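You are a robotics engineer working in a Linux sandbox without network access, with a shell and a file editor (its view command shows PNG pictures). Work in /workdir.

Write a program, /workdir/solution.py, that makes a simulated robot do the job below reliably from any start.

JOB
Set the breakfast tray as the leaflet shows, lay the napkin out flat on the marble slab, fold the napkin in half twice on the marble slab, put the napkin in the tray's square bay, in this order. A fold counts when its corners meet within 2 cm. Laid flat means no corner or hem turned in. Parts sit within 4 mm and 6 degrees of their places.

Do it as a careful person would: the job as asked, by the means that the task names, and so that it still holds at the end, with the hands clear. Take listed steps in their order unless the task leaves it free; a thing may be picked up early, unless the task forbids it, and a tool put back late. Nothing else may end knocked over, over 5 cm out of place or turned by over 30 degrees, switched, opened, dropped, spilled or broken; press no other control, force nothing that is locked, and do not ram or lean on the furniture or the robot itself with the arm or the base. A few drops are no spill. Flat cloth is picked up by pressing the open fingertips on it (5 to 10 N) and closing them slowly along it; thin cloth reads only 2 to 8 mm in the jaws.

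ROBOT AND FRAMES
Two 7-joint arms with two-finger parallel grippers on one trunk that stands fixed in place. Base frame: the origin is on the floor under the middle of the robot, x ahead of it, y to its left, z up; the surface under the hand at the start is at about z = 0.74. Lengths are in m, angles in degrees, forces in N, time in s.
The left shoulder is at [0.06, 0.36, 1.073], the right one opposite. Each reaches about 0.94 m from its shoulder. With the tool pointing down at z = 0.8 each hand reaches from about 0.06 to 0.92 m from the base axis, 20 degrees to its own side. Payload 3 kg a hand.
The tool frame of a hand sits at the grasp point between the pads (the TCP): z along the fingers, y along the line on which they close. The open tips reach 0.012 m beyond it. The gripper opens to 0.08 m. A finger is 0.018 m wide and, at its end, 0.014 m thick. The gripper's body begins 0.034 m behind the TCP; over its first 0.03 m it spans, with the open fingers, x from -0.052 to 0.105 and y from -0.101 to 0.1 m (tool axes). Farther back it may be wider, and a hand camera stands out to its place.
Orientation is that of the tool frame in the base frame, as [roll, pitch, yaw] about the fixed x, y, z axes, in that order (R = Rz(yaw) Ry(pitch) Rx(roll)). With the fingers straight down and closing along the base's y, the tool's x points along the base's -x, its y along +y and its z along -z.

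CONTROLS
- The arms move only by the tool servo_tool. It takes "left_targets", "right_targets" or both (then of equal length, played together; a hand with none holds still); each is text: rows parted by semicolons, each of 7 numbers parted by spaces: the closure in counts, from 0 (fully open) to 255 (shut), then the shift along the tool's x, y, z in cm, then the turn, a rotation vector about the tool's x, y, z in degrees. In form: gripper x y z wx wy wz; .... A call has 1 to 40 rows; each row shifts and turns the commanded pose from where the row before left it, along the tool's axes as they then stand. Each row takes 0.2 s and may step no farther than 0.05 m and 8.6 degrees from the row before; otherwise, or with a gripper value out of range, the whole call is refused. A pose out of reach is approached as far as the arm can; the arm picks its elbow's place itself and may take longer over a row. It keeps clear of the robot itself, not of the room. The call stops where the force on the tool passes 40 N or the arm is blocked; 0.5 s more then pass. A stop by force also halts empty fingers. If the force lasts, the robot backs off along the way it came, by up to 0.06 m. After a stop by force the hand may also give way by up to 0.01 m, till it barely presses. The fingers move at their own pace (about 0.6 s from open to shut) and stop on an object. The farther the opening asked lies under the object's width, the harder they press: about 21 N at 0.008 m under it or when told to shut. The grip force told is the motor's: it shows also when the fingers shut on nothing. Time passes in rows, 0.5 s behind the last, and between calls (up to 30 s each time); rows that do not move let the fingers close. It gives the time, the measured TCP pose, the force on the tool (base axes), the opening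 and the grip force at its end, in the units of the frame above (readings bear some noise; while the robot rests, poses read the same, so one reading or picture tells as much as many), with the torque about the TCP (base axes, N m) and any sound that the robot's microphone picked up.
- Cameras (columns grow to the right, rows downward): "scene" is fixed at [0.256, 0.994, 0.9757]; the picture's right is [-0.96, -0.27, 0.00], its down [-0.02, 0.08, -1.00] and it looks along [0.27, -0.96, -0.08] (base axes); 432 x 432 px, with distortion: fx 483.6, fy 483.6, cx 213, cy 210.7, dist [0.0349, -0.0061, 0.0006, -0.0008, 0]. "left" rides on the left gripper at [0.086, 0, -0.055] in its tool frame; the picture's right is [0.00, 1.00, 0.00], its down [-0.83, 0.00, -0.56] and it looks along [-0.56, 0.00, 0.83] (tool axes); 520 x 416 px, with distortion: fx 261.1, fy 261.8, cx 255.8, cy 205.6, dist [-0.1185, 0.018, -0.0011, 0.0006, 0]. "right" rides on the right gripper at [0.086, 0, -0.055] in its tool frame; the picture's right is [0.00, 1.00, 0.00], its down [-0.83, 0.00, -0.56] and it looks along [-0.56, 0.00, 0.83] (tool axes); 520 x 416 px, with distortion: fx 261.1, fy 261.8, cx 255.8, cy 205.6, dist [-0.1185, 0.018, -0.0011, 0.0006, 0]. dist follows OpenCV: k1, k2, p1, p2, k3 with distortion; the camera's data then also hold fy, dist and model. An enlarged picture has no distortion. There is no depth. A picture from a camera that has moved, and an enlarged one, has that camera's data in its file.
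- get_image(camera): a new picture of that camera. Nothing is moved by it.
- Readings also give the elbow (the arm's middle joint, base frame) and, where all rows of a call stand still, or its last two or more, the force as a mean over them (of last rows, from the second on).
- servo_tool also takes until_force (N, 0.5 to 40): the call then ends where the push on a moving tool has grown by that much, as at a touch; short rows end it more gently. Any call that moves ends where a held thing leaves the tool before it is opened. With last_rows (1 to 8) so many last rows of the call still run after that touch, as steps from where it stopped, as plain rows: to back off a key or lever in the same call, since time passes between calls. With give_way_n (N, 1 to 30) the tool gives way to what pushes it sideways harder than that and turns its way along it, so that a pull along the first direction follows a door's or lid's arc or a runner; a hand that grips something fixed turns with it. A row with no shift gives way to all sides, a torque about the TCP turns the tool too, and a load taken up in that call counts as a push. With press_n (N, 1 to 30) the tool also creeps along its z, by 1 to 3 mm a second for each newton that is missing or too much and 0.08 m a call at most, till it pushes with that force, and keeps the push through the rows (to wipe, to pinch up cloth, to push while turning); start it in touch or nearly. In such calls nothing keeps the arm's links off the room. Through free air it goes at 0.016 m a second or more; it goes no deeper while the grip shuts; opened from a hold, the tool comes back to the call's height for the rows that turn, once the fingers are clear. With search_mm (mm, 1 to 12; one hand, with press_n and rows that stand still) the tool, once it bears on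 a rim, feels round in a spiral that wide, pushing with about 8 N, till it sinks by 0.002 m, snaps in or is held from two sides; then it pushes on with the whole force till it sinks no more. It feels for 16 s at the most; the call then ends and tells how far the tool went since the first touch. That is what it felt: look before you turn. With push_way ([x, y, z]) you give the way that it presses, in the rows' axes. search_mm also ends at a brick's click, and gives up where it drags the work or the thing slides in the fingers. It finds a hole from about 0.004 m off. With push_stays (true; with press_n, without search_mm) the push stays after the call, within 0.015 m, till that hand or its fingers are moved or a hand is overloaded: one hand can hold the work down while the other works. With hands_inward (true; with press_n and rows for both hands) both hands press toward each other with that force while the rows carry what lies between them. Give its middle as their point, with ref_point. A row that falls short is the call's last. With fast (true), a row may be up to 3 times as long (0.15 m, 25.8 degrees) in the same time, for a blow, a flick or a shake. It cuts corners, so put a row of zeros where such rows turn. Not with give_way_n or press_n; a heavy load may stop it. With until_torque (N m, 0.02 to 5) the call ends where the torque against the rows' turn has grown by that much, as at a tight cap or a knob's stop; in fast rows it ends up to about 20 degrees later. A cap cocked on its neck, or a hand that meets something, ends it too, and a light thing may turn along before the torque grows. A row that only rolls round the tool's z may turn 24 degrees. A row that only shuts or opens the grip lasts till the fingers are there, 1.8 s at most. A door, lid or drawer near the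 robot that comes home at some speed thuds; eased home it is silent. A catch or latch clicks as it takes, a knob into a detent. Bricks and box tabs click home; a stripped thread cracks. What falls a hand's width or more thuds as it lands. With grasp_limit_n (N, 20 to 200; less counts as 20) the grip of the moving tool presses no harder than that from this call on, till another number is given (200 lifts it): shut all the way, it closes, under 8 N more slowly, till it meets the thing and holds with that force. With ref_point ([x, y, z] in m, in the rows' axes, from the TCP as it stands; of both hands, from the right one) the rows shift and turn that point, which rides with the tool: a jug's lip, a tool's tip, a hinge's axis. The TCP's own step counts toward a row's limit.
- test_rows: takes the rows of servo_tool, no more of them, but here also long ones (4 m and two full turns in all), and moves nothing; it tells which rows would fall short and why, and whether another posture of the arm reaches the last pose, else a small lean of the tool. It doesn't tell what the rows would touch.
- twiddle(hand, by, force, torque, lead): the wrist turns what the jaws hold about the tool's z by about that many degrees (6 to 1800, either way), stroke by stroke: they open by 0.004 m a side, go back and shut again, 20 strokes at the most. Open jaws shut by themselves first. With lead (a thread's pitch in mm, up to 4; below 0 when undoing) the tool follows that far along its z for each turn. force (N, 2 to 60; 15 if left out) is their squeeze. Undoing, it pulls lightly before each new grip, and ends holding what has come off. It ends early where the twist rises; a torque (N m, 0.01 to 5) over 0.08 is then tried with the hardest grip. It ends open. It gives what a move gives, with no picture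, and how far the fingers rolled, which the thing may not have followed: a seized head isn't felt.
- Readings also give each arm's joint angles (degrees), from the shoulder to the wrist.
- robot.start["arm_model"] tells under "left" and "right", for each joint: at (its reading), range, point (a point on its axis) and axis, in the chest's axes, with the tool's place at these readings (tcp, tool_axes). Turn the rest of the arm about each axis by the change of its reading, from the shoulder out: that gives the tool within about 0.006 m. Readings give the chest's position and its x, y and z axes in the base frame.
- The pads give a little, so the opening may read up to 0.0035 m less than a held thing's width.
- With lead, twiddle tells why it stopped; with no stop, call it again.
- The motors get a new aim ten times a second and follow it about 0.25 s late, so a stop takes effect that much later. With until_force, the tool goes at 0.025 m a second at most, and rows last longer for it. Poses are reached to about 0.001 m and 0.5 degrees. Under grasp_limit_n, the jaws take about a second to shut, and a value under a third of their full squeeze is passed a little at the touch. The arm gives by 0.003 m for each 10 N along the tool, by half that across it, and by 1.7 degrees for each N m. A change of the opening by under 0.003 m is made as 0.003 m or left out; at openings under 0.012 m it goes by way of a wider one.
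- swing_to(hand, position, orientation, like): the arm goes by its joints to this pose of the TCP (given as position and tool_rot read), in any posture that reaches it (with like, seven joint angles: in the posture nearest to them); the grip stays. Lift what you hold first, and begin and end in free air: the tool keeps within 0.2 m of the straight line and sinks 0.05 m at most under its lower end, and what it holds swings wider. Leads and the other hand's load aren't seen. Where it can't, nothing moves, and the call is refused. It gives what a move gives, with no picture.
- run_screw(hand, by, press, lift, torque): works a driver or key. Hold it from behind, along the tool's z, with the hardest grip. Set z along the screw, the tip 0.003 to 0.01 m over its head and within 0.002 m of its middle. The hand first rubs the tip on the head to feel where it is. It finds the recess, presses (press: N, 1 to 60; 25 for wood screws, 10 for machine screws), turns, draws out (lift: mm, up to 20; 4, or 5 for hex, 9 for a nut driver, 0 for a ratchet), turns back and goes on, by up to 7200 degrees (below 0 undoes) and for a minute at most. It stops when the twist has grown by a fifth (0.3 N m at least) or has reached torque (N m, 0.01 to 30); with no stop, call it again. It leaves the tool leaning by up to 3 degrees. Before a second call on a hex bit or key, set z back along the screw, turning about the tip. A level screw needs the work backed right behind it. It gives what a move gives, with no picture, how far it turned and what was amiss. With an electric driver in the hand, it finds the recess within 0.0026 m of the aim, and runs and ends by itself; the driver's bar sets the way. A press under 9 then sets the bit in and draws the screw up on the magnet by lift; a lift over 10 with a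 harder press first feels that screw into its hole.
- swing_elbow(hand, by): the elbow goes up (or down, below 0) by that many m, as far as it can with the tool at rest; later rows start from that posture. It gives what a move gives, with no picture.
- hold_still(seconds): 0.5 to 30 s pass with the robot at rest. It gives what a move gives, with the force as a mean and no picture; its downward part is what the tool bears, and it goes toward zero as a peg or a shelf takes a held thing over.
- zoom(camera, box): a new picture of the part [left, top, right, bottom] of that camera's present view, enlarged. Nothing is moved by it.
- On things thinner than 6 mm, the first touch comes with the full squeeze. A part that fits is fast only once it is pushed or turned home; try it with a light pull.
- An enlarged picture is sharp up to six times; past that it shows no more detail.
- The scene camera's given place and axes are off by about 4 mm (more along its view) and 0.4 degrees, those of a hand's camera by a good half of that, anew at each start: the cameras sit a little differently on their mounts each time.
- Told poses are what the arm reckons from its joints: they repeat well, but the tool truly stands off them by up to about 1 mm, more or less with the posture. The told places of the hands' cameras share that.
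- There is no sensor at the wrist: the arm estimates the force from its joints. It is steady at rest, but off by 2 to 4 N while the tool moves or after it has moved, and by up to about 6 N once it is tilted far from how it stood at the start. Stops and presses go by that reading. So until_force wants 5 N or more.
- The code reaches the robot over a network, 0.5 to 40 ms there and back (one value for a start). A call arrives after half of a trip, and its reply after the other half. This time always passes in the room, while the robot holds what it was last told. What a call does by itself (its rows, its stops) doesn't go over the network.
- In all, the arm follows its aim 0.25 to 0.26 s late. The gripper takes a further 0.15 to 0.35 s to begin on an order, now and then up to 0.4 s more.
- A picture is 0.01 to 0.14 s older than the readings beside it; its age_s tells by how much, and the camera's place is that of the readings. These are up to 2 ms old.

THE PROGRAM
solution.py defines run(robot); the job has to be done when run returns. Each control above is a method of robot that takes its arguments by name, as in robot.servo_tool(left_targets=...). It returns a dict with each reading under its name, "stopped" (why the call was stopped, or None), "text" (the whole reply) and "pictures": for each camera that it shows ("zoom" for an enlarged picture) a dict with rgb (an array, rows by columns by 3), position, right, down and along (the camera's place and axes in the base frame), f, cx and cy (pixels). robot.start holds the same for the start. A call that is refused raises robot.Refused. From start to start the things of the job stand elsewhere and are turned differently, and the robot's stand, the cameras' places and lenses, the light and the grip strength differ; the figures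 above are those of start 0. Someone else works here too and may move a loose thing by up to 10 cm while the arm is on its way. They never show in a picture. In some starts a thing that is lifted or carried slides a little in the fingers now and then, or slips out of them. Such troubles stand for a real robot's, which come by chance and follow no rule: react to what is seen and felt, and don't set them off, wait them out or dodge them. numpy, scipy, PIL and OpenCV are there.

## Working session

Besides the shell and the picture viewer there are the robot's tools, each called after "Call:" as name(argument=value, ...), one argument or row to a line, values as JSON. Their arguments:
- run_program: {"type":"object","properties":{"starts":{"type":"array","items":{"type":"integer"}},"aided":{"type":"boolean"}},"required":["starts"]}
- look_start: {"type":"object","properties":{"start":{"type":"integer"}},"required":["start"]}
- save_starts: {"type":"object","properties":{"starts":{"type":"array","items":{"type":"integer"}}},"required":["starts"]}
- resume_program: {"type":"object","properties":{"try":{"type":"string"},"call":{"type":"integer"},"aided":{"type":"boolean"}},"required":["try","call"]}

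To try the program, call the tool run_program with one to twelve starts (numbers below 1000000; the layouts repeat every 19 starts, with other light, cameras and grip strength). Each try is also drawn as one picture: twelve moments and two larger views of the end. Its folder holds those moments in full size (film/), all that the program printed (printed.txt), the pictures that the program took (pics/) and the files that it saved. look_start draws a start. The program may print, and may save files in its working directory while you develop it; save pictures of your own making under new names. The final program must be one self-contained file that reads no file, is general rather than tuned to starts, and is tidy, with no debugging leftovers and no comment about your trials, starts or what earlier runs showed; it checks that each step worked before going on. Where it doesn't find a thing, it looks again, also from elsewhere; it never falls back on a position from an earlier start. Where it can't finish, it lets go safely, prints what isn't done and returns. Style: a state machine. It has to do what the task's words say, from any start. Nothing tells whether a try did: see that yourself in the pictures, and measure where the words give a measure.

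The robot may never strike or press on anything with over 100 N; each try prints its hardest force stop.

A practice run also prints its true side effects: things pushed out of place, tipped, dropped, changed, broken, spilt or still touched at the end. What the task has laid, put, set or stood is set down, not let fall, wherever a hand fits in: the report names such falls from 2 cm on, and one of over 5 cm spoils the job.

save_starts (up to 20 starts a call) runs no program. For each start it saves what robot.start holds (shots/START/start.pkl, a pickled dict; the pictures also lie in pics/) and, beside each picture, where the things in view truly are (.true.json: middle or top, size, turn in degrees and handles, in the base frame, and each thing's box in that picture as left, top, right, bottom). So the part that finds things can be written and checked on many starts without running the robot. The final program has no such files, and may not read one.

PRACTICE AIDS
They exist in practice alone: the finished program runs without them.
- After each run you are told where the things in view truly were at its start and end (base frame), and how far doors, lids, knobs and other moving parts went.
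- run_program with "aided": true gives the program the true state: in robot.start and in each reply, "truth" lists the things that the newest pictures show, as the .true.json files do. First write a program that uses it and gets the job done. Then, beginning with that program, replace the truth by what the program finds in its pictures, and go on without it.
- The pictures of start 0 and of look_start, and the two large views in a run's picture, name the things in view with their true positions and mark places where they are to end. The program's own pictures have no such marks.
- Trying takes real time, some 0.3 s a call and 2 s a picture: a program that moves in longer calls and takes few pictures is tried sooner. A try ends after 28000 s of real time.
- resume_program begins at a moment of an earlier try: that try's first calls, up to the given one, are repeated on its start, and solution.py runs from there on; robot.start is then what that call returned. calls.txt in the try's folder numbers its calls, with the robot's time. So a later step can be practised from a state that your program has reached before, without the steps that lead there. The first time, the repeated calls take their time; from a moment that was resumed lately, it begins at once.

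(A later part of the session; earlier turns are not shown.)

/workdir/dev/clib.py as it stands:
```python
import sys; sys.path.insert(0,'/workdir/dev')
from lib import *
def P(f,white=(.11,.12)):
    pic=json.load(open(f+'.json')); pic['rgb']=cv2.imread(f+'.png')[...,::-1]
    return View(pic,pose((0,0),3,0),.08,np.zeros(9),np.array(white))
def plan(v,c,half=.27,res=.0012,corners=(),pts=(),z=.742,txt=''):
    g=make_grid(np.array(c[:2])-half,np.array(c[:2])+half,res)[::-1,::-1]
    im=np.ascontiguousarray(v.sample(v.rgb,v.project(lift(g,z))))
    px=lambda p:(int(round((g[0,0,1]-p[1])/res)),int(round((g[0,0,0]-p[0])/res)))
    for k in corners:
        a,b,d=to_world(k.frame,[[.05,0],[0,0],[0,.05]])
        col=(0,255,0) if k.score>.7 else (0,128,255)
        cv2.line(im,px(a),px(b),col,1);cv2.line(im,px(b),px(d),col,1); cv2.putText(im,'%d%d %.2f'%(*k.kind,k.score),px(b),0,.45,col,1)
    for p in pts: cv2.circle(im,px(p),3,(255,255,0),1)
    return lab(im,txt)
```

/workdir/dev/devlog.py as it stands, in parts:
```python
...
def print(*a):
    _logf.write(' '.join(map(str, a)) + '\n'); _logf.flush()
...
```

```bash
cd /workdir && cat src/50_tray.py; cat dev/devlog.py dev/see.py dev/sm.py dev/h.py dev/bases.txt
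```

```text
# ---------------------------------------------------------------- setting the tray

ORDER = ("egg cup", "egg", "honey pot", "beaker", "butter pot", "salt shaker", "pepper shaker")
GRIP_HEIGHT = {"egg cup": 0.04, "egg": 0.032, "honey pot": 0.039, "beaker": 0.052, "butter pot": 0.029,
               "salt shaker": 0.044, "pepper shaker": 0.044}
CUP_FLOOR = 0.028
ON_REST = 0.005
FOUND = 0.2
Plan = collections.namedtuple("Plan", "hand take opening put target")


class TraySetter:
    """Finds the parts, hands them across the slab where need be and seats them in the tray."""

    SURVEYS = (("left", (-0.08, 0.32, 0.36, 0, 26), (0.16, 0.33, 0.36, 0, 30), (0.0, 0.33, 0.38, 65, 28)),
               ("left", (0.2, 0.33, 0.26, 25, 35), (0.0, 0.33, 0.28, -70, 30), (-0.14, 0.3, 0.26, -110, 30),
                (-0.04, 0.05, 0.36, -30, 28)),
               ("right", (-0.04, 0.0, 0.38, 20, 28), (0.0, -0.3, 0.34, 0, 28), (0.08, -0.2, 0.3, 50, 30)))

    def __init__(self, cell):
        self.cell, self.arms, self.room = cell, cell.arms, cell.room
        self.seated = []
        self.held = None

    def seat_of(self, name):
        if name == "egg":
            return self.seat_of("egg cup") + UP * CUP_FLOOR
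        return lift(to_world(self.room.tray, WELLS[name][:2]), TRAY_FLOOR)

    # looking

    def places(self, name):
        """The places at which the part may stand."""
        room = self.room
        spots = to_world(room.slab, make_grid((-0.22, -0.48), (0.38, 0.5), 0.003)).reshape(-1, 2)
        spots = spots[~room.under_leaflet(spots)]
        for other, (foot, _) in room.parts.items():
            if other != name and {name, other} != {"egg", "egg rest"}:
                spots = spots[norm(spots - foot[:2]) > SHAPES[other].radius + SHAPES[name].radius - 0.008]
        on_tray = np.all(np.abs(to_frame(room.tray, spots)) < TRAY / 2, -1)
        feet = lift(spots, np.where(on_tray, TRAY_FLOOR, TABLE))
        if name == "egg" and "egg rest" in room.parts:
            feet[norm(spots - room.parts["egg rest"][0][:2]) < 0.01, 2] = TABLE + ON_REST
        return feet

    def survey(self):
        """Finds every part that is not yet seated, looking on from elsewhere while one is missing."""
        room, views = self.room, []
        wanted = [name for name in SHAPES if name not in self.seated]
        for hand, *spots in self.SURVEYS:
            room.chart()
            views += self.cell.views(hand, *spots)
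            for name in wanted:
                room.parts.pop(name, None)
            found = {name: SHAPES[name].find(views, self.places(name)) for name in wanted}
            while found:
                name = max(found, key=lambda n: found[n][1])
                foot, score = found.pop(name)
                print("  survey", name, foot, round(score, 2))  #dev
                if score > (0.13 if name == "egg rest" else FOUND):
                    room.parts[name] = (foot, UP)
                    found.update({other: SHAPES[other].find(views, self.places(other)) for other in found
                                  if norm(found[other][0] - foot) < SHAPES[other].radius + SHAPES[name].radius})
            if all(name in room.parts for name in ORDER):
                return

    def fit_tray(self, views, shift, turn, held=()):
        """Finds the tray anew, and takes the seated parts along with it."""
        room = self.room
        bodies = [SHAPES[name].body(*room.parts[name]) for name in self.seated] if shift < 0.01 else []
        edges = tray_edges(0.003 if shift < 0.01 else 0.008, self.seated)
        views = [view.behind([*bodies, *held]) for view in views]
        frame, score = fit_outline(views, edges, room.tray, shift, turn, 0.0002)
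        showing = outline_score(views, edges, frame[None], 0.0015)[1][0]
        print("  tray", frame, round(score, 2), round(showing, 2))  #dev
        if score < 0.45 * showing or not views:
            raise Trouble("the tray is not where it was")
        room.tray = room.tray + (frame - room.tray) * showing ** 2
        for name in self.seated:
            room.parts[name] = (self.seat_of(name), UP)

    def find_tray(self):
        """Finds the tray from above, and from aside where that does not show it."""
        views = []
        x, y = to_frame(self.room.slab, self.room.tray[:2])
        for way in ((0.36, 0, 15), (0.4, -40, 25)):
            self.room.chart()
            views += self.cell.views("right", (x + 0.04, y, *way))
            with contextlib.suppress(Trouble):
                return self.fit_tray(views, 0.11, 15)
        raise Trouble("the tray is nowhere to be seen")

    def check_tray(self):
        """Looks the tray over and keeps as seated only those parts that stand in their seats."""
        self.find_tray()
        self.room.chart()
        x, y = to_frame(self.room.slab, to_world(self.room.tray, (0.1, 0)))
        doubtful = list(self.seated)
        for way in ((0.24, 0, 28), (0.24, 70, 20), (0.24, -50, 25)):
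            for view in self.cell.views("right", (x, y, *way)) if doubtful else ():
                self.fit_tray([view], 0.006, 1)
                doubtful = [name for name in doubtful if not self.confirm(name, view, 0.52)]
        if "egg" in self.seated and "egg" not in doubtful:
            doubtful = [name for name in doubtful if name != "egg cup"]
        self.seated = [name for name in self.seated if name not in doubtful]

    @staticmethod
    def in_hand(name, view, grip):
        """The foot and axis of the held part in the tool frame: as they were, unless the view shows it slid."""
        shape, tool, best = SHAPES[name], view.tool, np.zeros(3)

        def fit(trials, reach):
            pivots = Rotation.from_rotvec(np.outer(trials[:, 2], [0, 1, 0]), degrees=True)
            feet, ups = pivots.apply(grip[0]) + trials[:, [0, 2, 1]] * [1, 0, 1], pivots.apply(grip[1])
            return shape.score([view], tool[:3] + feet @ axes(tool).T, ups @ axes(tool).T, reach, False), feet, ups

        unmoved = fit(frames_around(best, (0.001, 0.002, 0), (0.0005, 0.0005, 1)), 0.0006)[0].max()
        for step in (0.003, 0.0015, 0.0006):
            steps = step * np.array([1, 1, 1500])
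            trials = frames_around(best, 3 * steps, steps)
            scores, feet, ups = fit(trials, step)
            pick = np.argmax(scores - 8 * norm(trials[:, :2]) - 0.003 * np.abs(trials[:, 2]))
            best = trials[pick]
        print("  in hand", name, best * [1000, 1000, 1], round(scores[pick], 2), round(unmoved, 2))  #dev
        return (feet[pick], ups[pick]) if scores[pick] > unmoved + 0.12 else grip

    # planning

    def stances(self, hand, name, foot, pitch, opening, lean=0):
        """The poses in which the hand can hold the part at that place, with their worth, the best first.

        With a lean along its closing line, the hand also stands off that way, to get into a corner.
        """
        skin, found = hand_points(opening), []
        for yaw in range(-210, 211, 15):
            aside = np.sign(lean) * unit(yaw + 90)
            centre = foot[:2] + aside * (opening / 2 - SHAPES[name].radius - 0.004)
            p = pose(centre, foot[2] + GRIP_HEIGHT[name], yaw, pitch, abs(lean) * aside)
            strain = arm_strain(hand, p)
            clearance = self.room.clearance(p, skin) if wrist_allows(hand, p) and strain < 1 else 0
            if clearance:
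                twist = abs(yaw - bearing(p[:2] - SHOULDER[hand]) + 20 * SIDE[hand])
                found.append((np.log(clearance / 0.022) - twist / 300 - (abs(pitch) + 2 * abs(lean)) / 40 - 1.2 * strain, p))
        return sorted(found, key=lambda item: -item[0])

    def plan(self, hand, name, targets, least=-9.0, cramped=False):
        """How the hand can take the part and set it down at one of the targets, or None."""
        foot, width = self.room.parts[name][0], 2 * SHAPES[name].radius
        self.room.chart(without=[name, "egg cup", "egg rest"] if name == "egg" else [name])
        opening, options = OPEN if cramped else width + 0.018, []
        for pitch in (0, 12, 24, 36, -12, -24):
            takes = [stance for lean in ((-15, -7, 7, 15) if cramped else (0,))
                     for stance in self.stances(hand, name, foot, pitch, opening, lean)[:3]]
            for rank, target in enumerate(targets if takes else ()):
                for put_worth, put in self.stances(hand, name, target, pitch, width + 0.01)[:3]:
                    options += [(worth + put_worth - 0.1 * rank - abs(put[3] - take[3]) / 600,
                                 Plan(hand, take, opening, put, target)) for worth, take in takes]
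        options = sorted((option for option in options if option[0] > least), key=lambda option: -option[0])
        if options:
            self.cell.park(OTHER[hand])
        for worth, plan in options[:16]:
            path = [shifted(plan.take, dz=0.1), plan.take, shifted(plan.take, dz=0.05), shifted(plan.put, dz=0.05), plan.put]
            if self.arms.reaches({hand: path}):
                print("  plan", hand, name, round(worth, 2), plan.take, plan.put, cramped)  #dev
                return plan
        return None

    def relay_spots(self, name, start):
        """Free places that both hands reach, those nearest to the part's way from there first."""
        room = self.room
        room.chart(without=[name])
        spots = to_world(room.slab, make_grid((-0.17, -0.18), (0.12, 0.34), 0.02)).reshape(-1, 2)
        free = ndimage.distance_transform_edt(room.relief[0.003] <= TABLE + 0.001)[room.cells(spots)] * room.CELL
        spread = np.array([norm(spots - SHOULDER[hand]) for hand in HANDS])
        cost = 12 * np.maximum(0.075 - free, 0) + 6 * np.maximum(np.abs(spread - 0.54) - 0.14, 0).sum(0)
        cost += 0.5 * (norm(spots - start[:2]) + norm(spots - room.tray[:2]))
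        chosen = []
        for i in np.argsort(cost):
            if free[i] > SHAPES[name].radius + 0.015 and all(norm(spots[i] - c[:2]) > 0.05 for c in chosen):
                chosen.append(lift(spots[i], TABLE))
        return chosen[:4]

    # handling

    def holds(self, hand, name):
        return -0.013 < self.arms.opening(hand) - 2 * SHAPES[name].radius < 0.004

    def take(self, name, plan):
        """Grips the part where a close look shows it. Gives its foot and axis in the tool frame."""
        arms, shape, hand, take = self.arms, SHAPES[name], plan.hand, plan.take
        foot = self.room.parts[name][0]
        self.room.chart()
        arms.set_opening(hand, plan.opening)
        hover = at_height(take, foot[2] + shape.height + 0.04)
        if not self.cell.travel(hand, hover):
            raise Trouble(f"the {hand} hand has no way to the {name}")
        view = arms.look(hand)
        keep(f"hover{next(COUNT)}_{name}", view)  #dev
        seen, score = shape.find_close(view, foot)
        print("  hover", name, seen, (seen - foot) * 1000, round(score, 2))  #dev
        if score < 0.52:
            raise Trouble(f"the {name} is not where it was")
        take = shifted(take, *(seen - foot))
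        if arms.move(hand, at_height(take, hover[2]), take, step=0.006, settle=1, until_force=8):
            raise Trouble(f"the fingers met something on their way down to the {name}")
        arms.home_in(hand, take)
        view = arms.look(hand)
        keep(f"down{next(COUNT)}_{name}", view)  #dev
        score = shape.score([view], shape.refine([view], seen)[None], UP, 0.0012, coloured=False)[0]
        print("  down", name, (shape.refine([view], seen) - seen) * 1000, round(score, 2))  #dev
        if score < 0.35:
            raise Trouble(f"the {name} is not between the fingers")
        arms.grip([hand], 2 * shape.radius - 0.014, grasp_limit_n=20 if name == "egg" else 200)
        print("  grip", arms.opening(hand), arms.reading[hand + "_gripper_force"])  #dev
        if not self.holds(hand, name):
            raise Trouble(f"the fingers did not close on the {name}")
        del self.room.parts[name]
        tool = arms.measured(hand)
        grip = (seen - tool[:3]) @ axes(tool) * [1, 0, 1], UP @ axes(tool)
        self.held = hand, name, grip
        return grip

    def carry(self, hand, name, grip, goal):
        """Carries the part low over the table, so that it could not fall far."""
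        shape, (foot, axis) = SHAPES[name], grip
        skin = np.concatenate([hand_points(2 * shape.radius), shape.body(foot, axis), [foot]])
        self.room.chart()
        if not self.cell.travel(hand, goal, skin, TABLE + GRIP_HEIGHT[name] + 0.011):
            raise Trouble(f"the {hand} hand has no way on with the {name}")
        if not self.holds(hand, name):
            raise Trouble(f"the {name} slipped out")

    @staticmethod
    def upright_at(put, grip, target):
        """The pose, near the planned one, that has the held part upright on the target."""
        foot, axis = grip
        p = pose(put, 0, put[3], np.degrees(np.arctan2(axis[0], -axis[2])))
        return shifted(p, *(target - p[:3] - axes(p) @ foot))

    def let_go(self, hand, name):
        arms = self.arms
        arms.grip([hand], 2 * SHAPES[name].radius + 0.01)
        self.held = None
        rise = SHAPES[name].height - GRIP_HEIGHT[name] + 0.04
        arms.move(hand, shifted(arms.aim[hand], dz=rise), step=0.015, settle=2)

    def lower(self, hand, goal):
        """Sets the held part down. Tells how far above the goal it came to rest."""
        arms = self.arms
        near = shifted(goal, dz=min(0.013, arms.aim[hand][2] - goal[2]))
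        if not arms.move(hand, near, step=0.005, until_force=6):
            arms.move(hand, shifted(goal, dz=-0.002), step=0.002, until_force=5)
        print("  lower", (arms.measured(hand) - goal) * [1000, 1000, 1000, 1, 1, 1], arms.force(hand), arms.reading["stopped"])  #dev
        return arms.measured(hand)[2] - goal[2]

    def put_on_table(self, hand, name, grip, put, target):
        self.carry(hand, name, grip, self.upright_at(put, grip, target + 0.012 * UP))
        view = self.arms.look(hand)
        keep(f"held{next(COUNT)}_{name}", view)  #dev
        grip = self.in_hand(name, view, grip)
        self.lower(hand, self.upright_at(put, grip, target))
        self.let_go(hand, name)
        self.room.parts[name] = (target, UP)

    def put_in_seat(self, name, grip, put, offsets):
        """Lines the part up over its seat by eye and lowers it in. False where it stays on the rim."""
        arms, hand = self.arms, "right"
        above = UP * (0.026 if name == "egg" else 0.018)
        self.carry(hand, name, grip, self.upright_at(put, grip, self.seat_of(name) + above))
        for offset in offsets:
            view = arms.look(hand)
            keep(f"seat{next(COUNT)}_{name}", view)  #dev
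            if not self.holds(hand, name):
                raise Trouble(f"the {name} slipped out")
            self.in_hand(name, view, grip)  #dev
            self.fit_tray([view], 0.006, 1, [view.tool[:3] + SHAPES[name].body(*grip) @ axes(view.tool).T])
            goal = self.upright_at(put, grip, self.seat_of(name) + lift(offset, 0))
            arms.home_in(hand, shifted(goal, *above), 0.0003)
            if self.lower(hand, goal) < 0.0045 and self.holds(hand, name):
                self.let_go(hand, name)
                return True
            arms.move(hand, shifted(goal, *above), step=0.01, settle=2)
        return False

    def put_aside(self):
        """Stands what a hand still holds on a free place nearby."""
        hand, name, grip = self.held
        now = self.arms.aim[hand]
        pitch = np.degrees(np.arctan2(grip[1][0], -grip[1][2]))
        spots = self.relay_spots(name, now)
        if hand == "right":
            spots.insert(0, lift(to_world(self.room.tray, BAY), TRAY_FLOOR))
        self.room.chart()
        for spot in sorted(spots, key=lambda s: norm(s - now[:3])):
            for _, put in self.stances(hand, name, spot, pitch, OPEN)[:4]:
                if self.arms.reaches({hand: [shifted(put, dz=0.05), put]}):
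                    self.put_on_table(hand, name, grip, put, spot)
                    return
        raise Trouble(f"there is no place to put the {name} aside")

    def free_hands(self):
        if self.held and self.holds(*self.held[:2]):
            self.put_aside()
        self.held = None

    def confirm(self, name, view, least=0.62):
        """Whether the view shows the part upright in its seat."""
        seat = self.seat_of(name)
        others = [SHAPES[other].body(*self.room.parts[other]) for other in self.seated
                  if norm(self.seat_of(other)[:2] - view.position[:2]) < norm(seat[:2] - view.position[:2]) - 0.02]
        foot, score = SHAPES[name].find_close(view.behind(others, seat[2] + (0.019 if name == "egg" else 0.011)), seat)
        print("  confirm", name, (foot - seat) * 1000, round(score, 2))  #dev
        return norm(foot - seat) < 0.005 and score > least

    def seat(self, name, plan, offsets):
        if not self.put_in_seat(name, self.take(name, plan), plan.put, offsets):
            return False
        self.room.parts[name] = (self.seat_of(name), UP)
        view = self.arms.look("right")
        keep(f"done{next(COUNT)}_{name}", view)  #dev
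        if not self.confirm(name, view):
            raise Trouble(f"the {name} is not seated")
        self.seated.append(name)
        return True

    def set_part(self, name):
        """Brings the part to its seat. One that stays on the rim is stood aside and gripped afresh."""
        if name not in self.room.parts:
            raise Trouble(f"the {name} is nowhere to be seen")
        plan = self.plan("right", name, [self.seat_of(name)], least=-2.5)
        foot = self.room.parts[name][0]
        if not plan:
            spots = self.relay_spots(name, foot)
            hand = "left" if to_frame(self.room.slab, foot)[1] > 0.05 else "right"
            relay = (self.plan(hand, name, spots, least=-3.2) or self.plan(hand, name, spots, cramped=True)
                     or self.plan(hand, name, spots))
            if relay:
                self.put_on_table(hand, name, self.take(name, relay), relay.put, relay.target)
        for offsets in (np.zeros((1, 2)), np.vstack([(0, 0), 0.0017 * unit(np.array([0, 180, 60, 240, 120, 300]))])):
            plan = plan or self.plan("right", name, [self.seat_of(name)])
            if not plan:
                raise Trouble(f"no hand can get at the {name}")
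            if self.seat(name, plan, offsets):
                return
            self.put_aside()
            plan = None
        raise Trouble(f"the {name} does not go into its seat")

# ---- dev only
import pickle as _pk, time as _time
_logf = open('log.txt', 'a')
np.set_printoptions(precision=4, suppress=True, linewidth=200)
def print(*a):
    _logf.write(' '.join(map(str, a)) + '\n'); _logf.flush()
_N = [0]
def keep(name, view):
    _pk.dump(dict(pic=dict(rgb=view.rgb, f=view.focal[0], fy=view.focal[1], cx=view.middle[0], cy=view.middle[1], dist=view.dist, position=view.told_position,
        right=view.told_axes[:, 0], down=view.told_axes[:, 1], along=view.told_axes[:, 2]), tool=view.tool, opening=view.opening, cw=(view.correction, view.white)), open(name + '.pkl', 'wb'))
    return view
import itertools as _it
COUNT = _it.count(100)
_run = run
def run(robot):
    import traceback
    global VARIANT
    VARIANT = VARIANTS(robot) if 'VARIANTS' in globals() else int(abs(robot.start['pictures']['scene']['position'][0]) * 1e4) if 'scene' in robot.start.get('pictures', {}) else 0
    try:
        _run(robot)
    except Exception:
        print('CRASH', traceback.format_exc())
_SEQ = _it.count(0)
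_SC = {}
def snap(robot, tag, picture=True):
    if 'p' not in _SC: _SC['p'] = robot.get_image(camera='scene')['pictures']['scene']
    p = _SC['p']; c = _SC.get('S', np.array([.57, 0])); d = np.array([c[0] - .05, c[1] - .04, .8]) - p['position']
    w = d @ p['along']; x = p['cx'] + p['f'] * (d @ p['right']) / w; y = p['cy'] + p['f'] * (d @ p['down']) / w; r = p['f'] * .27 / w
    H, W = p['rgb'].shape[:2]
    r = robot.zoom(camera='scene', box=[int(max(x - r, 0)), int(max(y - .8 * r, 0)), int(min(x + r, W)), int(min(y + .8 * r, H))])
    cv2.imwrite(f's{next(_SEQ):02d}_{tag.split()[0]}.png', r['pictures']['zoom']['rgb'][..., ::-1])
    for t in r.get('truth', []):
        if t['name'] == 'napkin':
            print('NAP', tag, t['own_corners'], t['lies_open'], t['top_z']); return np.array(t['own_corners'])
    print('NAP', tag)
def note(view, corners=(), tag='c'):
    n = next(_SEQ); keep(f'v{n:02d}_{tag}', view); _pk.dump([tuple(c) for c in corners], open(f'c{n:02d}.pkl', 'wb'))
    print(f'  v{n:02d}', *['%d%d %.2f (%.3f %.3f %.0f)' % (*(c.kind or (9, 9)), c.score, *c.frame) for c in corners])
def fingers(n, hand, tag):
    a = n.arms; t = a.measured(hand)
    note(a.zoom(hand, t[:3] + box_points((-.01, .01), (-.03, .03), (-.01, .03)) @ axes(t).T), (), tag)
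def report(robot, tag):
    T = snap(robot, tag)
    if T is not None:
        pairs = sorted((norm(T[i] - T[j]) * 1000, norm((T[i] - T[j])[:2]) * 1000) for i in range(4) for j in range(i))
        print('PAIRS', tag, ' '.join('%.0f/%.0f' % p for p in pairs), 'z', np.round((T[:, 2] - TABLE) * 1000))
def watch(job, state):
    if state.name in 'SPREAD SMOOTH FOLD_ONCE TURN_STRIP FOLD_TWICE LINE_UP STOW CENTRE FREE_NAPKIN'.split():
        report(job.arms.robot, state.name + str(job.napkin.folds))
import sys; sys.path.insert(0,'/workdir/dev')
from clib import *
import re
# usage: see.py cols scale run[:glob,glob] ...   (zoomed views are drawn as plans)
cols=int(sys.argv[1]); sc=float(sys.argv[2]); ims=[]
for a in sys.argv[3:]:
    d,_,g=a.partition(':'); 
    for d in sorted(glob.glob('/workdir/runs/'+d+('*' if d.endswith('_') else ''))):
        fs=[f for gg in (g or '[sv][0-9][0-9]*_*').split(',') for f in glob.glob(f'{d}/{gg}')]
        for f in sorted(set(fs),key=lambda f:int(re.match(r'\d+',os.path.basename(f)[1:])[0])):
            n=os.path.basename(f)[:-4]
            if f.endswith('png'): im=cv2.imread(f)[...,::-1]
            else:
                v=V(d,n); cf=f'{d}/c{n[1:].split("_")[0]}.pkl'; cs=[Corner(*c) for c in pickle.load(open(cf,'rb'))] if os.path.exists(cf) else []
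                im=v.rgb.copy()
                for k in cs:
                    p=np.round(v.project(lift(to_world(k.frame,[[.05,0],[0,0],[0,.05]]),CLOTH))).astype(np.int32)
                    cv2.polylines(im,[p],False,(0,255,0) if k.score>.7 else (0,128,255),1)
                im=up(im)
            im=cv2.resize(im,(int(520*sc),int(416*sc)),interpolation=cv2.INTER_AREA)
            ims.append(lab(im,d.split('start')[-1]+' '+n))
mont(ims,cols,'/workdir/view/a.png')
import sys,glob,re
for d in sorted(glob.glob('/workdir/runs/%s*'%sys.argv[1])):
    L=open(d+'/log.txt').read().split('\n'); out=[]
    for l in L:
        if l.startswith('PAIRS'):
            w=l.split(); t=w[1]
            if t[-1] in '0': out.append(t)
            else: out.append('%s[%s]'%(t,' '.join(w[2:4]) if t[-1]=='1' else w[7]))
        elif re.match('Trouble|CRASH|SKIP|HARD|SHORT|Gave|The tray',l): out.append('<'+re.sub('Trouble while [^:]*: ','',l)[:70]+'>')
        elif l.startswith('  inset'): out.append(l.strip())
    print(d.split('/')[-1],' '.join(out).replace('FOLD_','').replace('_STRIP','').replace('SMOOTH','SM'))
BASES = [{'name': '015_start5', 'slab': [0.6447, -0.062, 0.0], 'tray': [0.6367, -0.4055, 0.0], 'leaflet': [0.8147, -0.0407, -0.0096], 'left': [[0.0004, 0.0001, -0.0032, 0.002, 0.0022, 0.0043, -0.0004, -0.0004, 0.0], [0.1075, 0.095]], 'right': [[0.001, 0.0009, -0.0024, 0.0001, 0.0019, -0.0075, -0.0011, -0.0008, -0.0003], [0.0904, 0.1111]], 'cam': [-1.0323, -2.5075, 2.0927]}, {'name': '015_start6', 'slab': [0.6393, -0.0107, 0.3005], 'tray': [0.634, -0.3578, 0.6011], 'leaflet': [0.8322, 0.049, -0.0697], 'left': [[0.0002, -0.0018, -0.0056, -0.0007, -0.001, 0.003, -0.0002, 0.0006, 0.0002], [0.0896, 0.1131]], 'right': [[-0.002, 0.0021, 0.0028, -0.0064, 0.0036, 0.0028, -0.0002, 0.0012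, -0.0002], [0.1704, 0.1563]], 'cam': [0.1967, 0.7942, 2.0574]}, {'name': '016_start14', 'slab': [0.5451, -0.0648, 0.0], 'tray': [0.5363, -0.408, 0.0], 'leaflet': [0.7175, 0.0196, 5.0152], 'left': [[0.0004, -0.0003, -0.0035, 0.0012, 0.0034, 0.0122, 0.0, 0.0007, 0.0002], [0.1252, 0.1542]], 'right': [[0.0015, 0.0002, -0.0014, 0.0001, 0.0036, -0.0068, 0.0, 0.0013, -0.0003], [0.1298, 0.1588]], 'cam': [0.1689, 0.9631, 1.2353]}, {'name': '015_start4', 'slab': [0.5468, 0.0888, 0.3005], 'tray': [0.5413, -0.2584, 0.3005], 'leaflet': [0.6927, 0.0952, -1.4449], 'left': [[0.001, 0.0003, -0.002, 0.0023, 0.0022, -0.0084, -0.0003, -0.0004, -0.0001], [0.1063, 0.1405]], 'right': [[0.0004, -0.0018, 0.0012, 0.0001, -0.0019, -0.001, -0.0007, -0.0004, -0.0003], [0.1014, 0.1329]], 'cam': [-0.0067, 1.087, 1.5154]}, {'name': '015_start12', 'slab': [0.6412, -0.0604, 0.3005], 'tray': [0.6334, -0.4024, 0.0], 'leaflet': [0.8163, -0.0551, -4.5944], 'left': [[0.0021, 0.0007, -0.0009, 0.0023, 0.0018, 0.0025, 0.0004, -0.0005, 0.0001], [0.1192, 0.1276]], 'right': [[0.001, 0.0017, -0.0029, -0.0043, 0.0027, -0.0033, 0.0006, -0.0012, -0.0001], [0.1388, 0.1407]], 'cam': [0.0118, 0.71, 2.2512]}, {'name': '015_start13', 'slab': [0.5451, -0.0577, 0.0], 'tray': [0.538, -0.404, 0.3005], 'leaflet': [0.7167, -0.0489, 0.0], 'left': [[0.0008, -0.0016, 0.0031, -0.0012, -0.0003, -0.0011, -0.0003, -0.0003, -0.0], [0.1196, 0.1339]], 'right': [[-0.001, -0.0002, 0.0023, 0.002, -0.001, -0.005, -0.0011, -0.0004, -0.0002], [0.1362, 0.119]], 'cam': [-1.0906, -2.4385, 2.2146]}]
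def harness(robot):
    if 'left_position' not in robot.start or 'left_joint angles' not in robot.start:
        robot.start = robot.hold_still(seconds=0.5)
    cell = Cell(robot); a, r = cell.arms, cell.room
    for h in HANDS:
        if a.reading[h + '_gripper_force'] > 5: a.closure[h] = 255
    _SC['p'] = p = robot.get_image(camera='scene')['pictures']['scene']
    e = min(BASES, key=lambda e: norm(np.subtract(e['cam'], p['position'])))
    r.slab, r.tray, r.leaflet = (np.array(e[k]) for k in ('slab', 'tray', 'leaflet')); _SC['S'] = r.slab
    for h in HANDS: a.correction[h], a.white[h] = map(np.array, e[h])
    for n, (x, y, _) in WELLS.items(): r.parts[n] = (lift(to_world(r.tray, [x, y]), TRAY_FLOOR), UP)
    r.chart(); print('BASE', e['name'], r.slab, r.leaflet)
    return cell, NapkinHandler(cell)
```

```bash
cd /workdir && cat > dev/sm.py <<'E'
import sys,glob,re,itertools
for d in sorted(glob.glob('/workdir/runs/%s*'%sys.argv[1])):
    try: L=open(d+'/log.txt').read().split('\n')
    except OSError: print(d.split('/')[-1],'no log'); continue
    out=[]
    for l in L:
        if l.startswith('PAIRS'):
            w=l.split(); t=w[1]
            if t.startswith('FREE'): continue
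            if t[-1] in '0': out.append(t[:-1])
            else: out.append('%s[%s]'%(t,' '.join(w[2:4]) if t[-1]=='1' else w[7]))
        elif re.match('Trouble|CRASH|SKIP|HARD|SHORT|Gave|The tray',l): out.append('<'+re.sub('Trouble while [^:]*: ','',l)[:11 if l.startswith('SHORT') else 48]+'>')
        elif l.startswith('  inset') or l.startswith('VAR'): out.append(l.strip())
    res=[]; i=0
    while i<len(out):
        for k in (1,2,3):
            n=1
            while out[i+n*k:i+(n+1)*k]==out[i:i+k]: n+=1
            if n>1: res.append('(%s)x%d'%(' '.join(out[i:i+k]),n)); i+=n*k; break
        else: res.append(out[i]); i+=1
    t=[l for l in L if l.startswith('==')]
    print(d.split('/')[-1],' '.join(res).replace('FOLD_','').replace('_STRIP','').replace('SMOOTH','SM'), t[-1].split()[-1] if t else '')
E
python3 dev/sm.py 042; ls runs/042_start190 | head -80 | tr '\n' ' '
```

```text
042_start190 <a corner of the napkin was not caught.> (SPREAD)x2 <no second corner of the napkin shows.> (SPREAD)x3 <the left hand cannot get at the napkin.> (<a corner of the napkin was not caught.>)x4 <Gave up laying the napkin flat. Not done: lay th> 984.3
042_start191 <SHORT right> <a corner of the napkin was not caught.> (SPREAD SM)x2 ONCE1[6/5 7/7] SM1[8/7 8/8] TURN1[7/7 8/7] TWICE2[18/17] SM2[15/13] LINE_UP2[14/13] inset 0.004 pinched[14/13] STOW2[11/9] <The tray is set, and the napkin lies folded in i> 950.4
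042_start192 <the right hand was stopped on its way (stopped i> <the butter pot is nowhere to be seen.> <SKIP butter pot> <no second corner of the napkin shows.> <a corner of the napkin was not caught.> (SPREAD)x2 (<the right hand cannot get at the napkin.>)x8 <Gave up laying the napkin flat. Not done: seat t> 773.2
042_start193 <the left hand has no way on with the pepper shak> (<no second corner of the napkin shows.>)x2 (<a corner of the napkin was not caught.>)x2 (SPREAD)x2 (<a corner of the napkin was not caught.>)x6 <Gave up laying the napkin flat. Not done: lay th> 997.5
042_start194 <a corner of the napkin was not caught.> <the napkin was not carried (stopped in row 6 (le> (<the right hand cannot get at the napkin.>)x10 <Gave up laying the napkin flat. Not done: lay th> 872.7
042_start199 <SHORT left > SPREAD SM ONCE1[1/1 12/10] SM1[3/2 11/9] TURN1[3/2 11/9] TWICE2[19/19] SM2[15/15] (<SHORT right> <something is in the way of the fingers.>)x8 <Gave up bringing the napkin to the tray. Not don> 931.1
042_start200 <the right hand was stopped on its way (stopped i> <the beaker is nowhere to be seen.> <SKIP beaker> <a corner of the napkin was not caught.> (<no second corner of the napkin shows.>)x2 (<a corner of the napkin was not caught.>)x9 <Gave up laying the napkin flat. Not done: seat t> 953.4
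042_start201 <the pepper shaker is nowhere to be seen.> (<SHORT left > <the napkin was not carried (fell short).>)x17 <SHORT left > <Gave up letting go of the napkin. Not done: lay > 614.7
042_start202 SPREAD <there is no room to smooth the napkin's corner.> ONCE1[5/3 15/9] SM1[4/3 14/6] TURN1[4/3 13/6] TWICE2[26/25] SM2[30/29] LINE_UP2[28/28] inset 0.0 <the folded napkin was not caught.> SPREAD <SHORT left > <the napkin was not carried (fell short).> (<a corner of the napkin was not caught.>)x9 <Gave up laying the napkin flat. Not done: lay th> 1083.2
042_start203 <no second corner of the napkin shows.> <the right hand was stopped on its way (stopped i> <SHORT left > <the napkin was not carried (fell short).> (<a corner of the napkin was not caught.>)x2 <the left hand cannot get at the napkin.> <no second corner of the napkin shows.> (SPREAD)x2 SM ONCE1[25/18 36/33] SM1[14/10 32/32] TURN1[13/8 29/29] <SHORT left > TWICE2[44/42] SM2[51/51] <no second corner of the napkin shows.> SPREAD <no second corner of the napkin shows.> <a corner of the napkin was not caught.> <Gave up laying the napkin flat. Not done: lay th> 1485.1
042_start207 <the egg is not where it was.> <the egg is nowhere to be seen.> <SKIP egg> <no second corner of the napkin shows.> SPREAD <the left hand cannot get at the napkin.> <no second corner of the napkin shows.> (<a corner of the napkin was not caught.>)x8 <Gave up laying the napkin flat. Not done: seat t> 735.7
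042_start208 <no second corner of the napkin shows.> <SHORT left > <the left hand was stopped on its way (fell short> (<a corner of the napkin was not caught.>)x10 <Gave up laying the napkin flat. Not done: lay th> 965.6
c00.pkl c01.pkl c02.pkl c04.pkl c05.pkl c08.pkl c09.pkl c10.pkl c11.pkl c15.pkl c16.pkl c17.pkl c19.pkl c20.pkl c24.pkl c25.pkl c26.pkl c28.pkl c31.pkl c32.pkl c33.pkl c35.pkl c36.pkl c40.pkl c41.pkl c42.pkl c43.pkl c47.pkl c48.pkl c49.pkl c50.pkl c54.pkl c55.pkl c56.pkl c59.pkl c60.pkl c61.pkl c63.pkl c64.pkl c65.pkl c67.pkl c68.pkl c69.pkl c71.pkl c72.pkl c73.pkl c75.pkl calls.txt done106_egg cup.pkl done110_egg.pkl done117_honey pot.pkl done121_beaker.pkl done129_butter pot.pkl done136_salt shaker.pkl done140_pepper shaker.pkl down101_egg cup.pkl down104_egg cup.pkl down108_egg.pkl down112_honey pot.pkl down115_honey pot.pkl down119_beaker.pkl down123_butter pot.pkl down127_butter pot.pkl down131_salt shaker.pkl down134_salt shaker.pkl down138_pepper shaker.pkl film film.png held102_egg cup.pkl held113_honey pot.pkl held125_butter pot.pkl held132_salt shaker.pkl hover100_egg cup.pkl hover103_egg cup.pkl hover107_egg.pkl hover111_honey pot.pkl hover114_honey pot.pkl hover118_beaker.pkl hover122_butter pot.pkl hover126_butter pot.pkl 
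```

```bash
cd /workdir && sed -n '/READ_NAPKIN/,$p' runs/042_start190/log.txt | cut -c1-220 | head -90; python3 dev/see.py 5 0.6 '042_start190:[sv][0-2][0-9]_*'
```

```text
== READ_NAPKIN 400.0
  v00
  sheet (array([ -0.1147,   0.0058, -35.1109]), array([0.2413, 0.2033]), np.float64(0.702))
== SPREAD 404.7
  v01 01 0.94 (0.303 0.031 257) 11 0.73 (0.435 -0.184 74) 11 0.52 (0.432 0.041 208) 10 0.52 (0.515 -0.023 153) 01 0.51 (0.291 0.001 260)
  joints right [-33.2, -23.9, 3.9, 143.5, 1.4, 60.3, -30.3]
  v02 01 0.93 (0.304 0.032 257)
  PINCH left [   0.3117    0.0203    0.752  -148.32      0.        0.    ] 0.7535 0.0019
    width 0.0019
  carry (array([  0.4323,   0.1392,   0.7973, -45.1003]), 0.0019) 
NAP drawn [[0.48, -0.046, 0.741], [0.4, -0.213, 0.741], [0.571, -0.118, 0.741], [0.433, 0.137, 0.79]] 0.51 0.793
  v04 11 0.75 (0.312 -0.089 311) 11 0.72 (0.399 -0.251 60) 11 0.69 (0.576 -0.107 123) 11 0.69 (0.363 0.121 294) 11 0.68 (0.319 -0.031 304)
  v05 11 0.44 (0.302 -0.093 323)
Trouble while laying the napkin flat: a corner of the napkin was not caught.
== FREE_NAPKIN 446.6
  joints right [-41.3, -24.3, 11.4, 143.3, 5.4, 60.4, -33.7]
  carry (array([  0.4316,   0.1392,   0.7985, -45.1003]), 0.0019) 
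NAP drawn [[0.488, -0.036, 0.743], [0.405, -0.224, 0.741], [0.44, -0.075, 0.75], [0.433, 0.137, 0.791]] 0.49 0.794
NAP FREE_NAPKIN0 [[0.488, -0.036, 0.742], [0.405, -0.224, 0.741], [0.44, -0.076, 0.751], [0.437, 0.155, 0.747]] 0.5 0.773
PAIRS FREE_NAPKIN0 63/62 152/152 198/198 206/206 231/231 380/380 z [ 2.  1. 11.  7.]
== READ_NAPKIN 470.1
  joints left [-9.6, -24.5, -17.9, 143.1, -8.8, 60.7, -21.8]
  v08
  sheet (array([-0.0706,  0.016 ,  2.8127]), array([0.177 , 0.4022]), np.float64(0.733))
== SPREAD 481.2
  v09 10 0.87 (0.435 0.169 214) 11 0.86 (0.384 -0.258 42) 01 0.79 (0.329 0.094 305) 01 0.74 (0.319 -0.074 307) 11 0.69 (0.529 -0.073 128)
  v10 11 0.70 (0.387 -0.252 36)
  PINCH right [ 0.389 -0.238  0.752 -8.592 -0.     0.   ] 0.754 0.0019
    width 0.0019
  twist right -5.6159999999999854
  v11 10 0.83 (0.433 0.162 216)
  PINCH left [ 0.4306  0.1482  0.752  -9.276  -0.      0.    ] 0.7537 0.0016
    width 0.0016
  twist left 1.5840000000000032
  carry (array([  0.3923,   0.0997,   1.1171, -89.9997]), 0.0016) (array([ 0.3956, -0.182 ,  1.1179, 90.0001]), 0.0019) 
NAP taut [[0.42, -0.05, 0.871], [0.399, -0.174, 1.09], [0.406, -0.079, 0.875], [0.392, 0.095, 1.121]] 0.24 1.121
  carry (array([0.5465, 0.1028, 0.7753, 0.    ]), 0.0016) (array([ 0.5485, -0.1804,  0.773 , -0.0008]), 0.0019) 
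  carry (array([ 0.5868,  0.1033,  0.7571, -0.0999]), 0.0016) (array([ 0.5886, -0.18  ,  0.7548,  0.1002]), 0.0019) 
NAP laid [[0.379, -0.044, 0.741], [0.594, -0.17, 0.74], [0.39, -0.071, 0.741], [0.591, 0.103, 0.761]] 0.34 0.813
NAP SPREAD0 [[0.388, -0.038, 0.741], [0.594, -0.202, 0.741], [0.398, -0.065, 0.741], [0.59, 0.147, 0.757]] 0.42 0.798
PAIRS SPREAD0 29/29 239/239 263/263 274/274 286/286 349/349 z [ 1.  1.  1. 17.]
== READ_NAPKIN 524.6
  joints left [-6.9, -25.4, -20.8, 143.2, -10.1, 61.0, -21.0]
  v15
  sheet (array([0.0057, 0.0229, 0.8139]), array([0.2225, 0.378 ]), np.float64(0.56))
== SPREAD 534.9
  v16 00 0.92 (0.384 -0.040 314) 10 0.73 (0.588 0.158 228) 11 0.72 (0.590 -0.242 57) 01 0.69 (0.627 -0.077 133) 10 0.63 (0.636 0.040 135)
  joints right [-33.9, -23.6, 4.8, 142.9, 1.8, 60.9, -30.3]
  v17 00 0.90 (0.385 -0.038 313)
  PINCH left [  0.3989  -0.0388   0.752  -92.256    0.       0.    ] 0.7539 0.0014
    width 0.0014
  carry (array([  0.4315,   0.1399,   0.7981, -44.9002]), 0.0014) 
NAP drawn [[0.431, 0.139, 0.785], [0.483, -0.14, 0.744], [0.388, -0.183, 0.746], [0.503, -0.1, 0.74]] 0.32 0.796
  v19 01 0.87 (0.328 -0.143 351) 00 0.78 (0.526 -0.094 121) 11 0.68 (0.376 0.127 293) 01 0.63 (0.363 0.060 298) 11 0.58 (0.388 -0.182 48)
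  v20 01 0.70 (0.326 -0.133 350)
  PINCH right [  0.3372  -0.1248   0.752  124.62    -0.       0.    ] 0.7537 0.0019
    width 0.0019
  twist right -1.4399999999999977
  carry (array([  0.3921,   0.099 ,   1.1181, -89.799 ]), 0.0014) (array([ 0.3959, -0.1796,  1.1177, 90.1979]), 0.0019) 
NAP taut [[0.391, 0.098, 1.104], [0.441, -0.05, 0.845], [0.367, -0.253, 1.065], [0.452, -0.127, 0.968]] 0.19 1.125
  carry (array([0.5449, 0.1018, 0.7732, 0.    ]), 0.0014) (array([ 0.5504, -0.1806,  0.7751, -0.3997]), 0.0019) 
  carry (array([ 0.5845,  0.1026,  0.7554, -0.0999]), 0.0014) (array([ 0.5894, -0.1794,  0.7579, -0.2997]), 0.0019) 
NAP laid [[0.585, 0.102, 0.742], [0.388, -0.067, 0.743], [0.502, -0.155, 0.745], [0.47, -0.128, 0.751]] 0.49 0.769
NAP SPREAD0 [[0.59, 0.121, 0.741], [0.389, -0.067, 0.743], [0.51, -0.165, 0.755], [0.469, -0.127, 0.747]] 0.53 0.768
PAIRS SPREAD0 56/56 100/100 156/156 275/275 276/276 297/297 z [ 1.  3. 15.  7.]
== READ_NAPKIN 601.2
  joints left [-0.3, -26.8, -26.7, 143.2, -13.3, 61.6, -18.1]
  v24
  sheet (array([-0.0202,  0.0059,  2.5478]), array([0.2382, 0.3513]), np.float64(0.654))
== SPREAD 611.5
  v25 11 0.84 (0.335 -0.064 313) 01 0.74 (0.600 -0.052 122) 10 0.65 (0.351 -0.001 304) 10 0.63 (0.616 0.025 126) 01 0.62 (0.612 0.001 127)
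  joints right [-61.8, -27.5, 30.1, 143.3, 15.7, 61.7, -42.0]
  v26 11 0.81 (0.336 -0.067 313)
  PINCH left [  0.3501  -0.0673   0.752  -91.68     0.       0.    ] 0.754 0.0019
    width 0.0019
  carry (array([  0.432 ,   0.14  ,   0.7964, -45.0998]), 0.0019) 
NAP drawn [[0.412, -0.106, 0.744], [0.421, 0.133, 0.764], [0.44, -0.1, 0.742], [0.469, -0.13, 0.749]] 0.33 0.798
  v28 00 0.66 (0.369 -0.111 2) 10 0.65 (0.348 -0.078 -1) 10 0.61 (0.550 -0.111 87) 11 0.61 (0.396 -0.126 16) 10 0.60 (0.545 -0.026 170)
Trouble while laying the napkin flat: no second corner of the napkin shows.
== FREE_NAPKIN 651.0
  joints right [-60.6, -27.2, 29.0, 143.3, 15.1, 61.7, -41.4]
  carry (array([  0.4324,   0.1386,   0.8006, -45.1   ]), 0.0019) 
NAP drawn [[0.407, -0.111, 0.743], [0.421, 0.132, 0.768], [0.426, -0.097, 0.742], [0.458, -0.148, 0.748]] 0.36 0.802
NAP FREE_NAPKIN0 [[0.409, -0.111, 0.744], [0.422, 0.13, 0.741], [0.427, -0.097, 0.742], [0.458, -0.148, 0.748]] 0.37 0.771
PAIRS FREE_NAPKIN0 23/23 60/60 62/61 227/227 241/241 280/280 z [4. 1. 2. 8.]
== READ_NAPKIN 675.4
  joints left [-3.8, -25.9, -23.5, 143.1, -11.5, 61.4, -19.3]
  v31
  sheet (array([-0.0735,  0.0639, 17.7012]), array([0.1732, 0.313 ]), np.float64(0.702))
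== SPREAD 686.5
```

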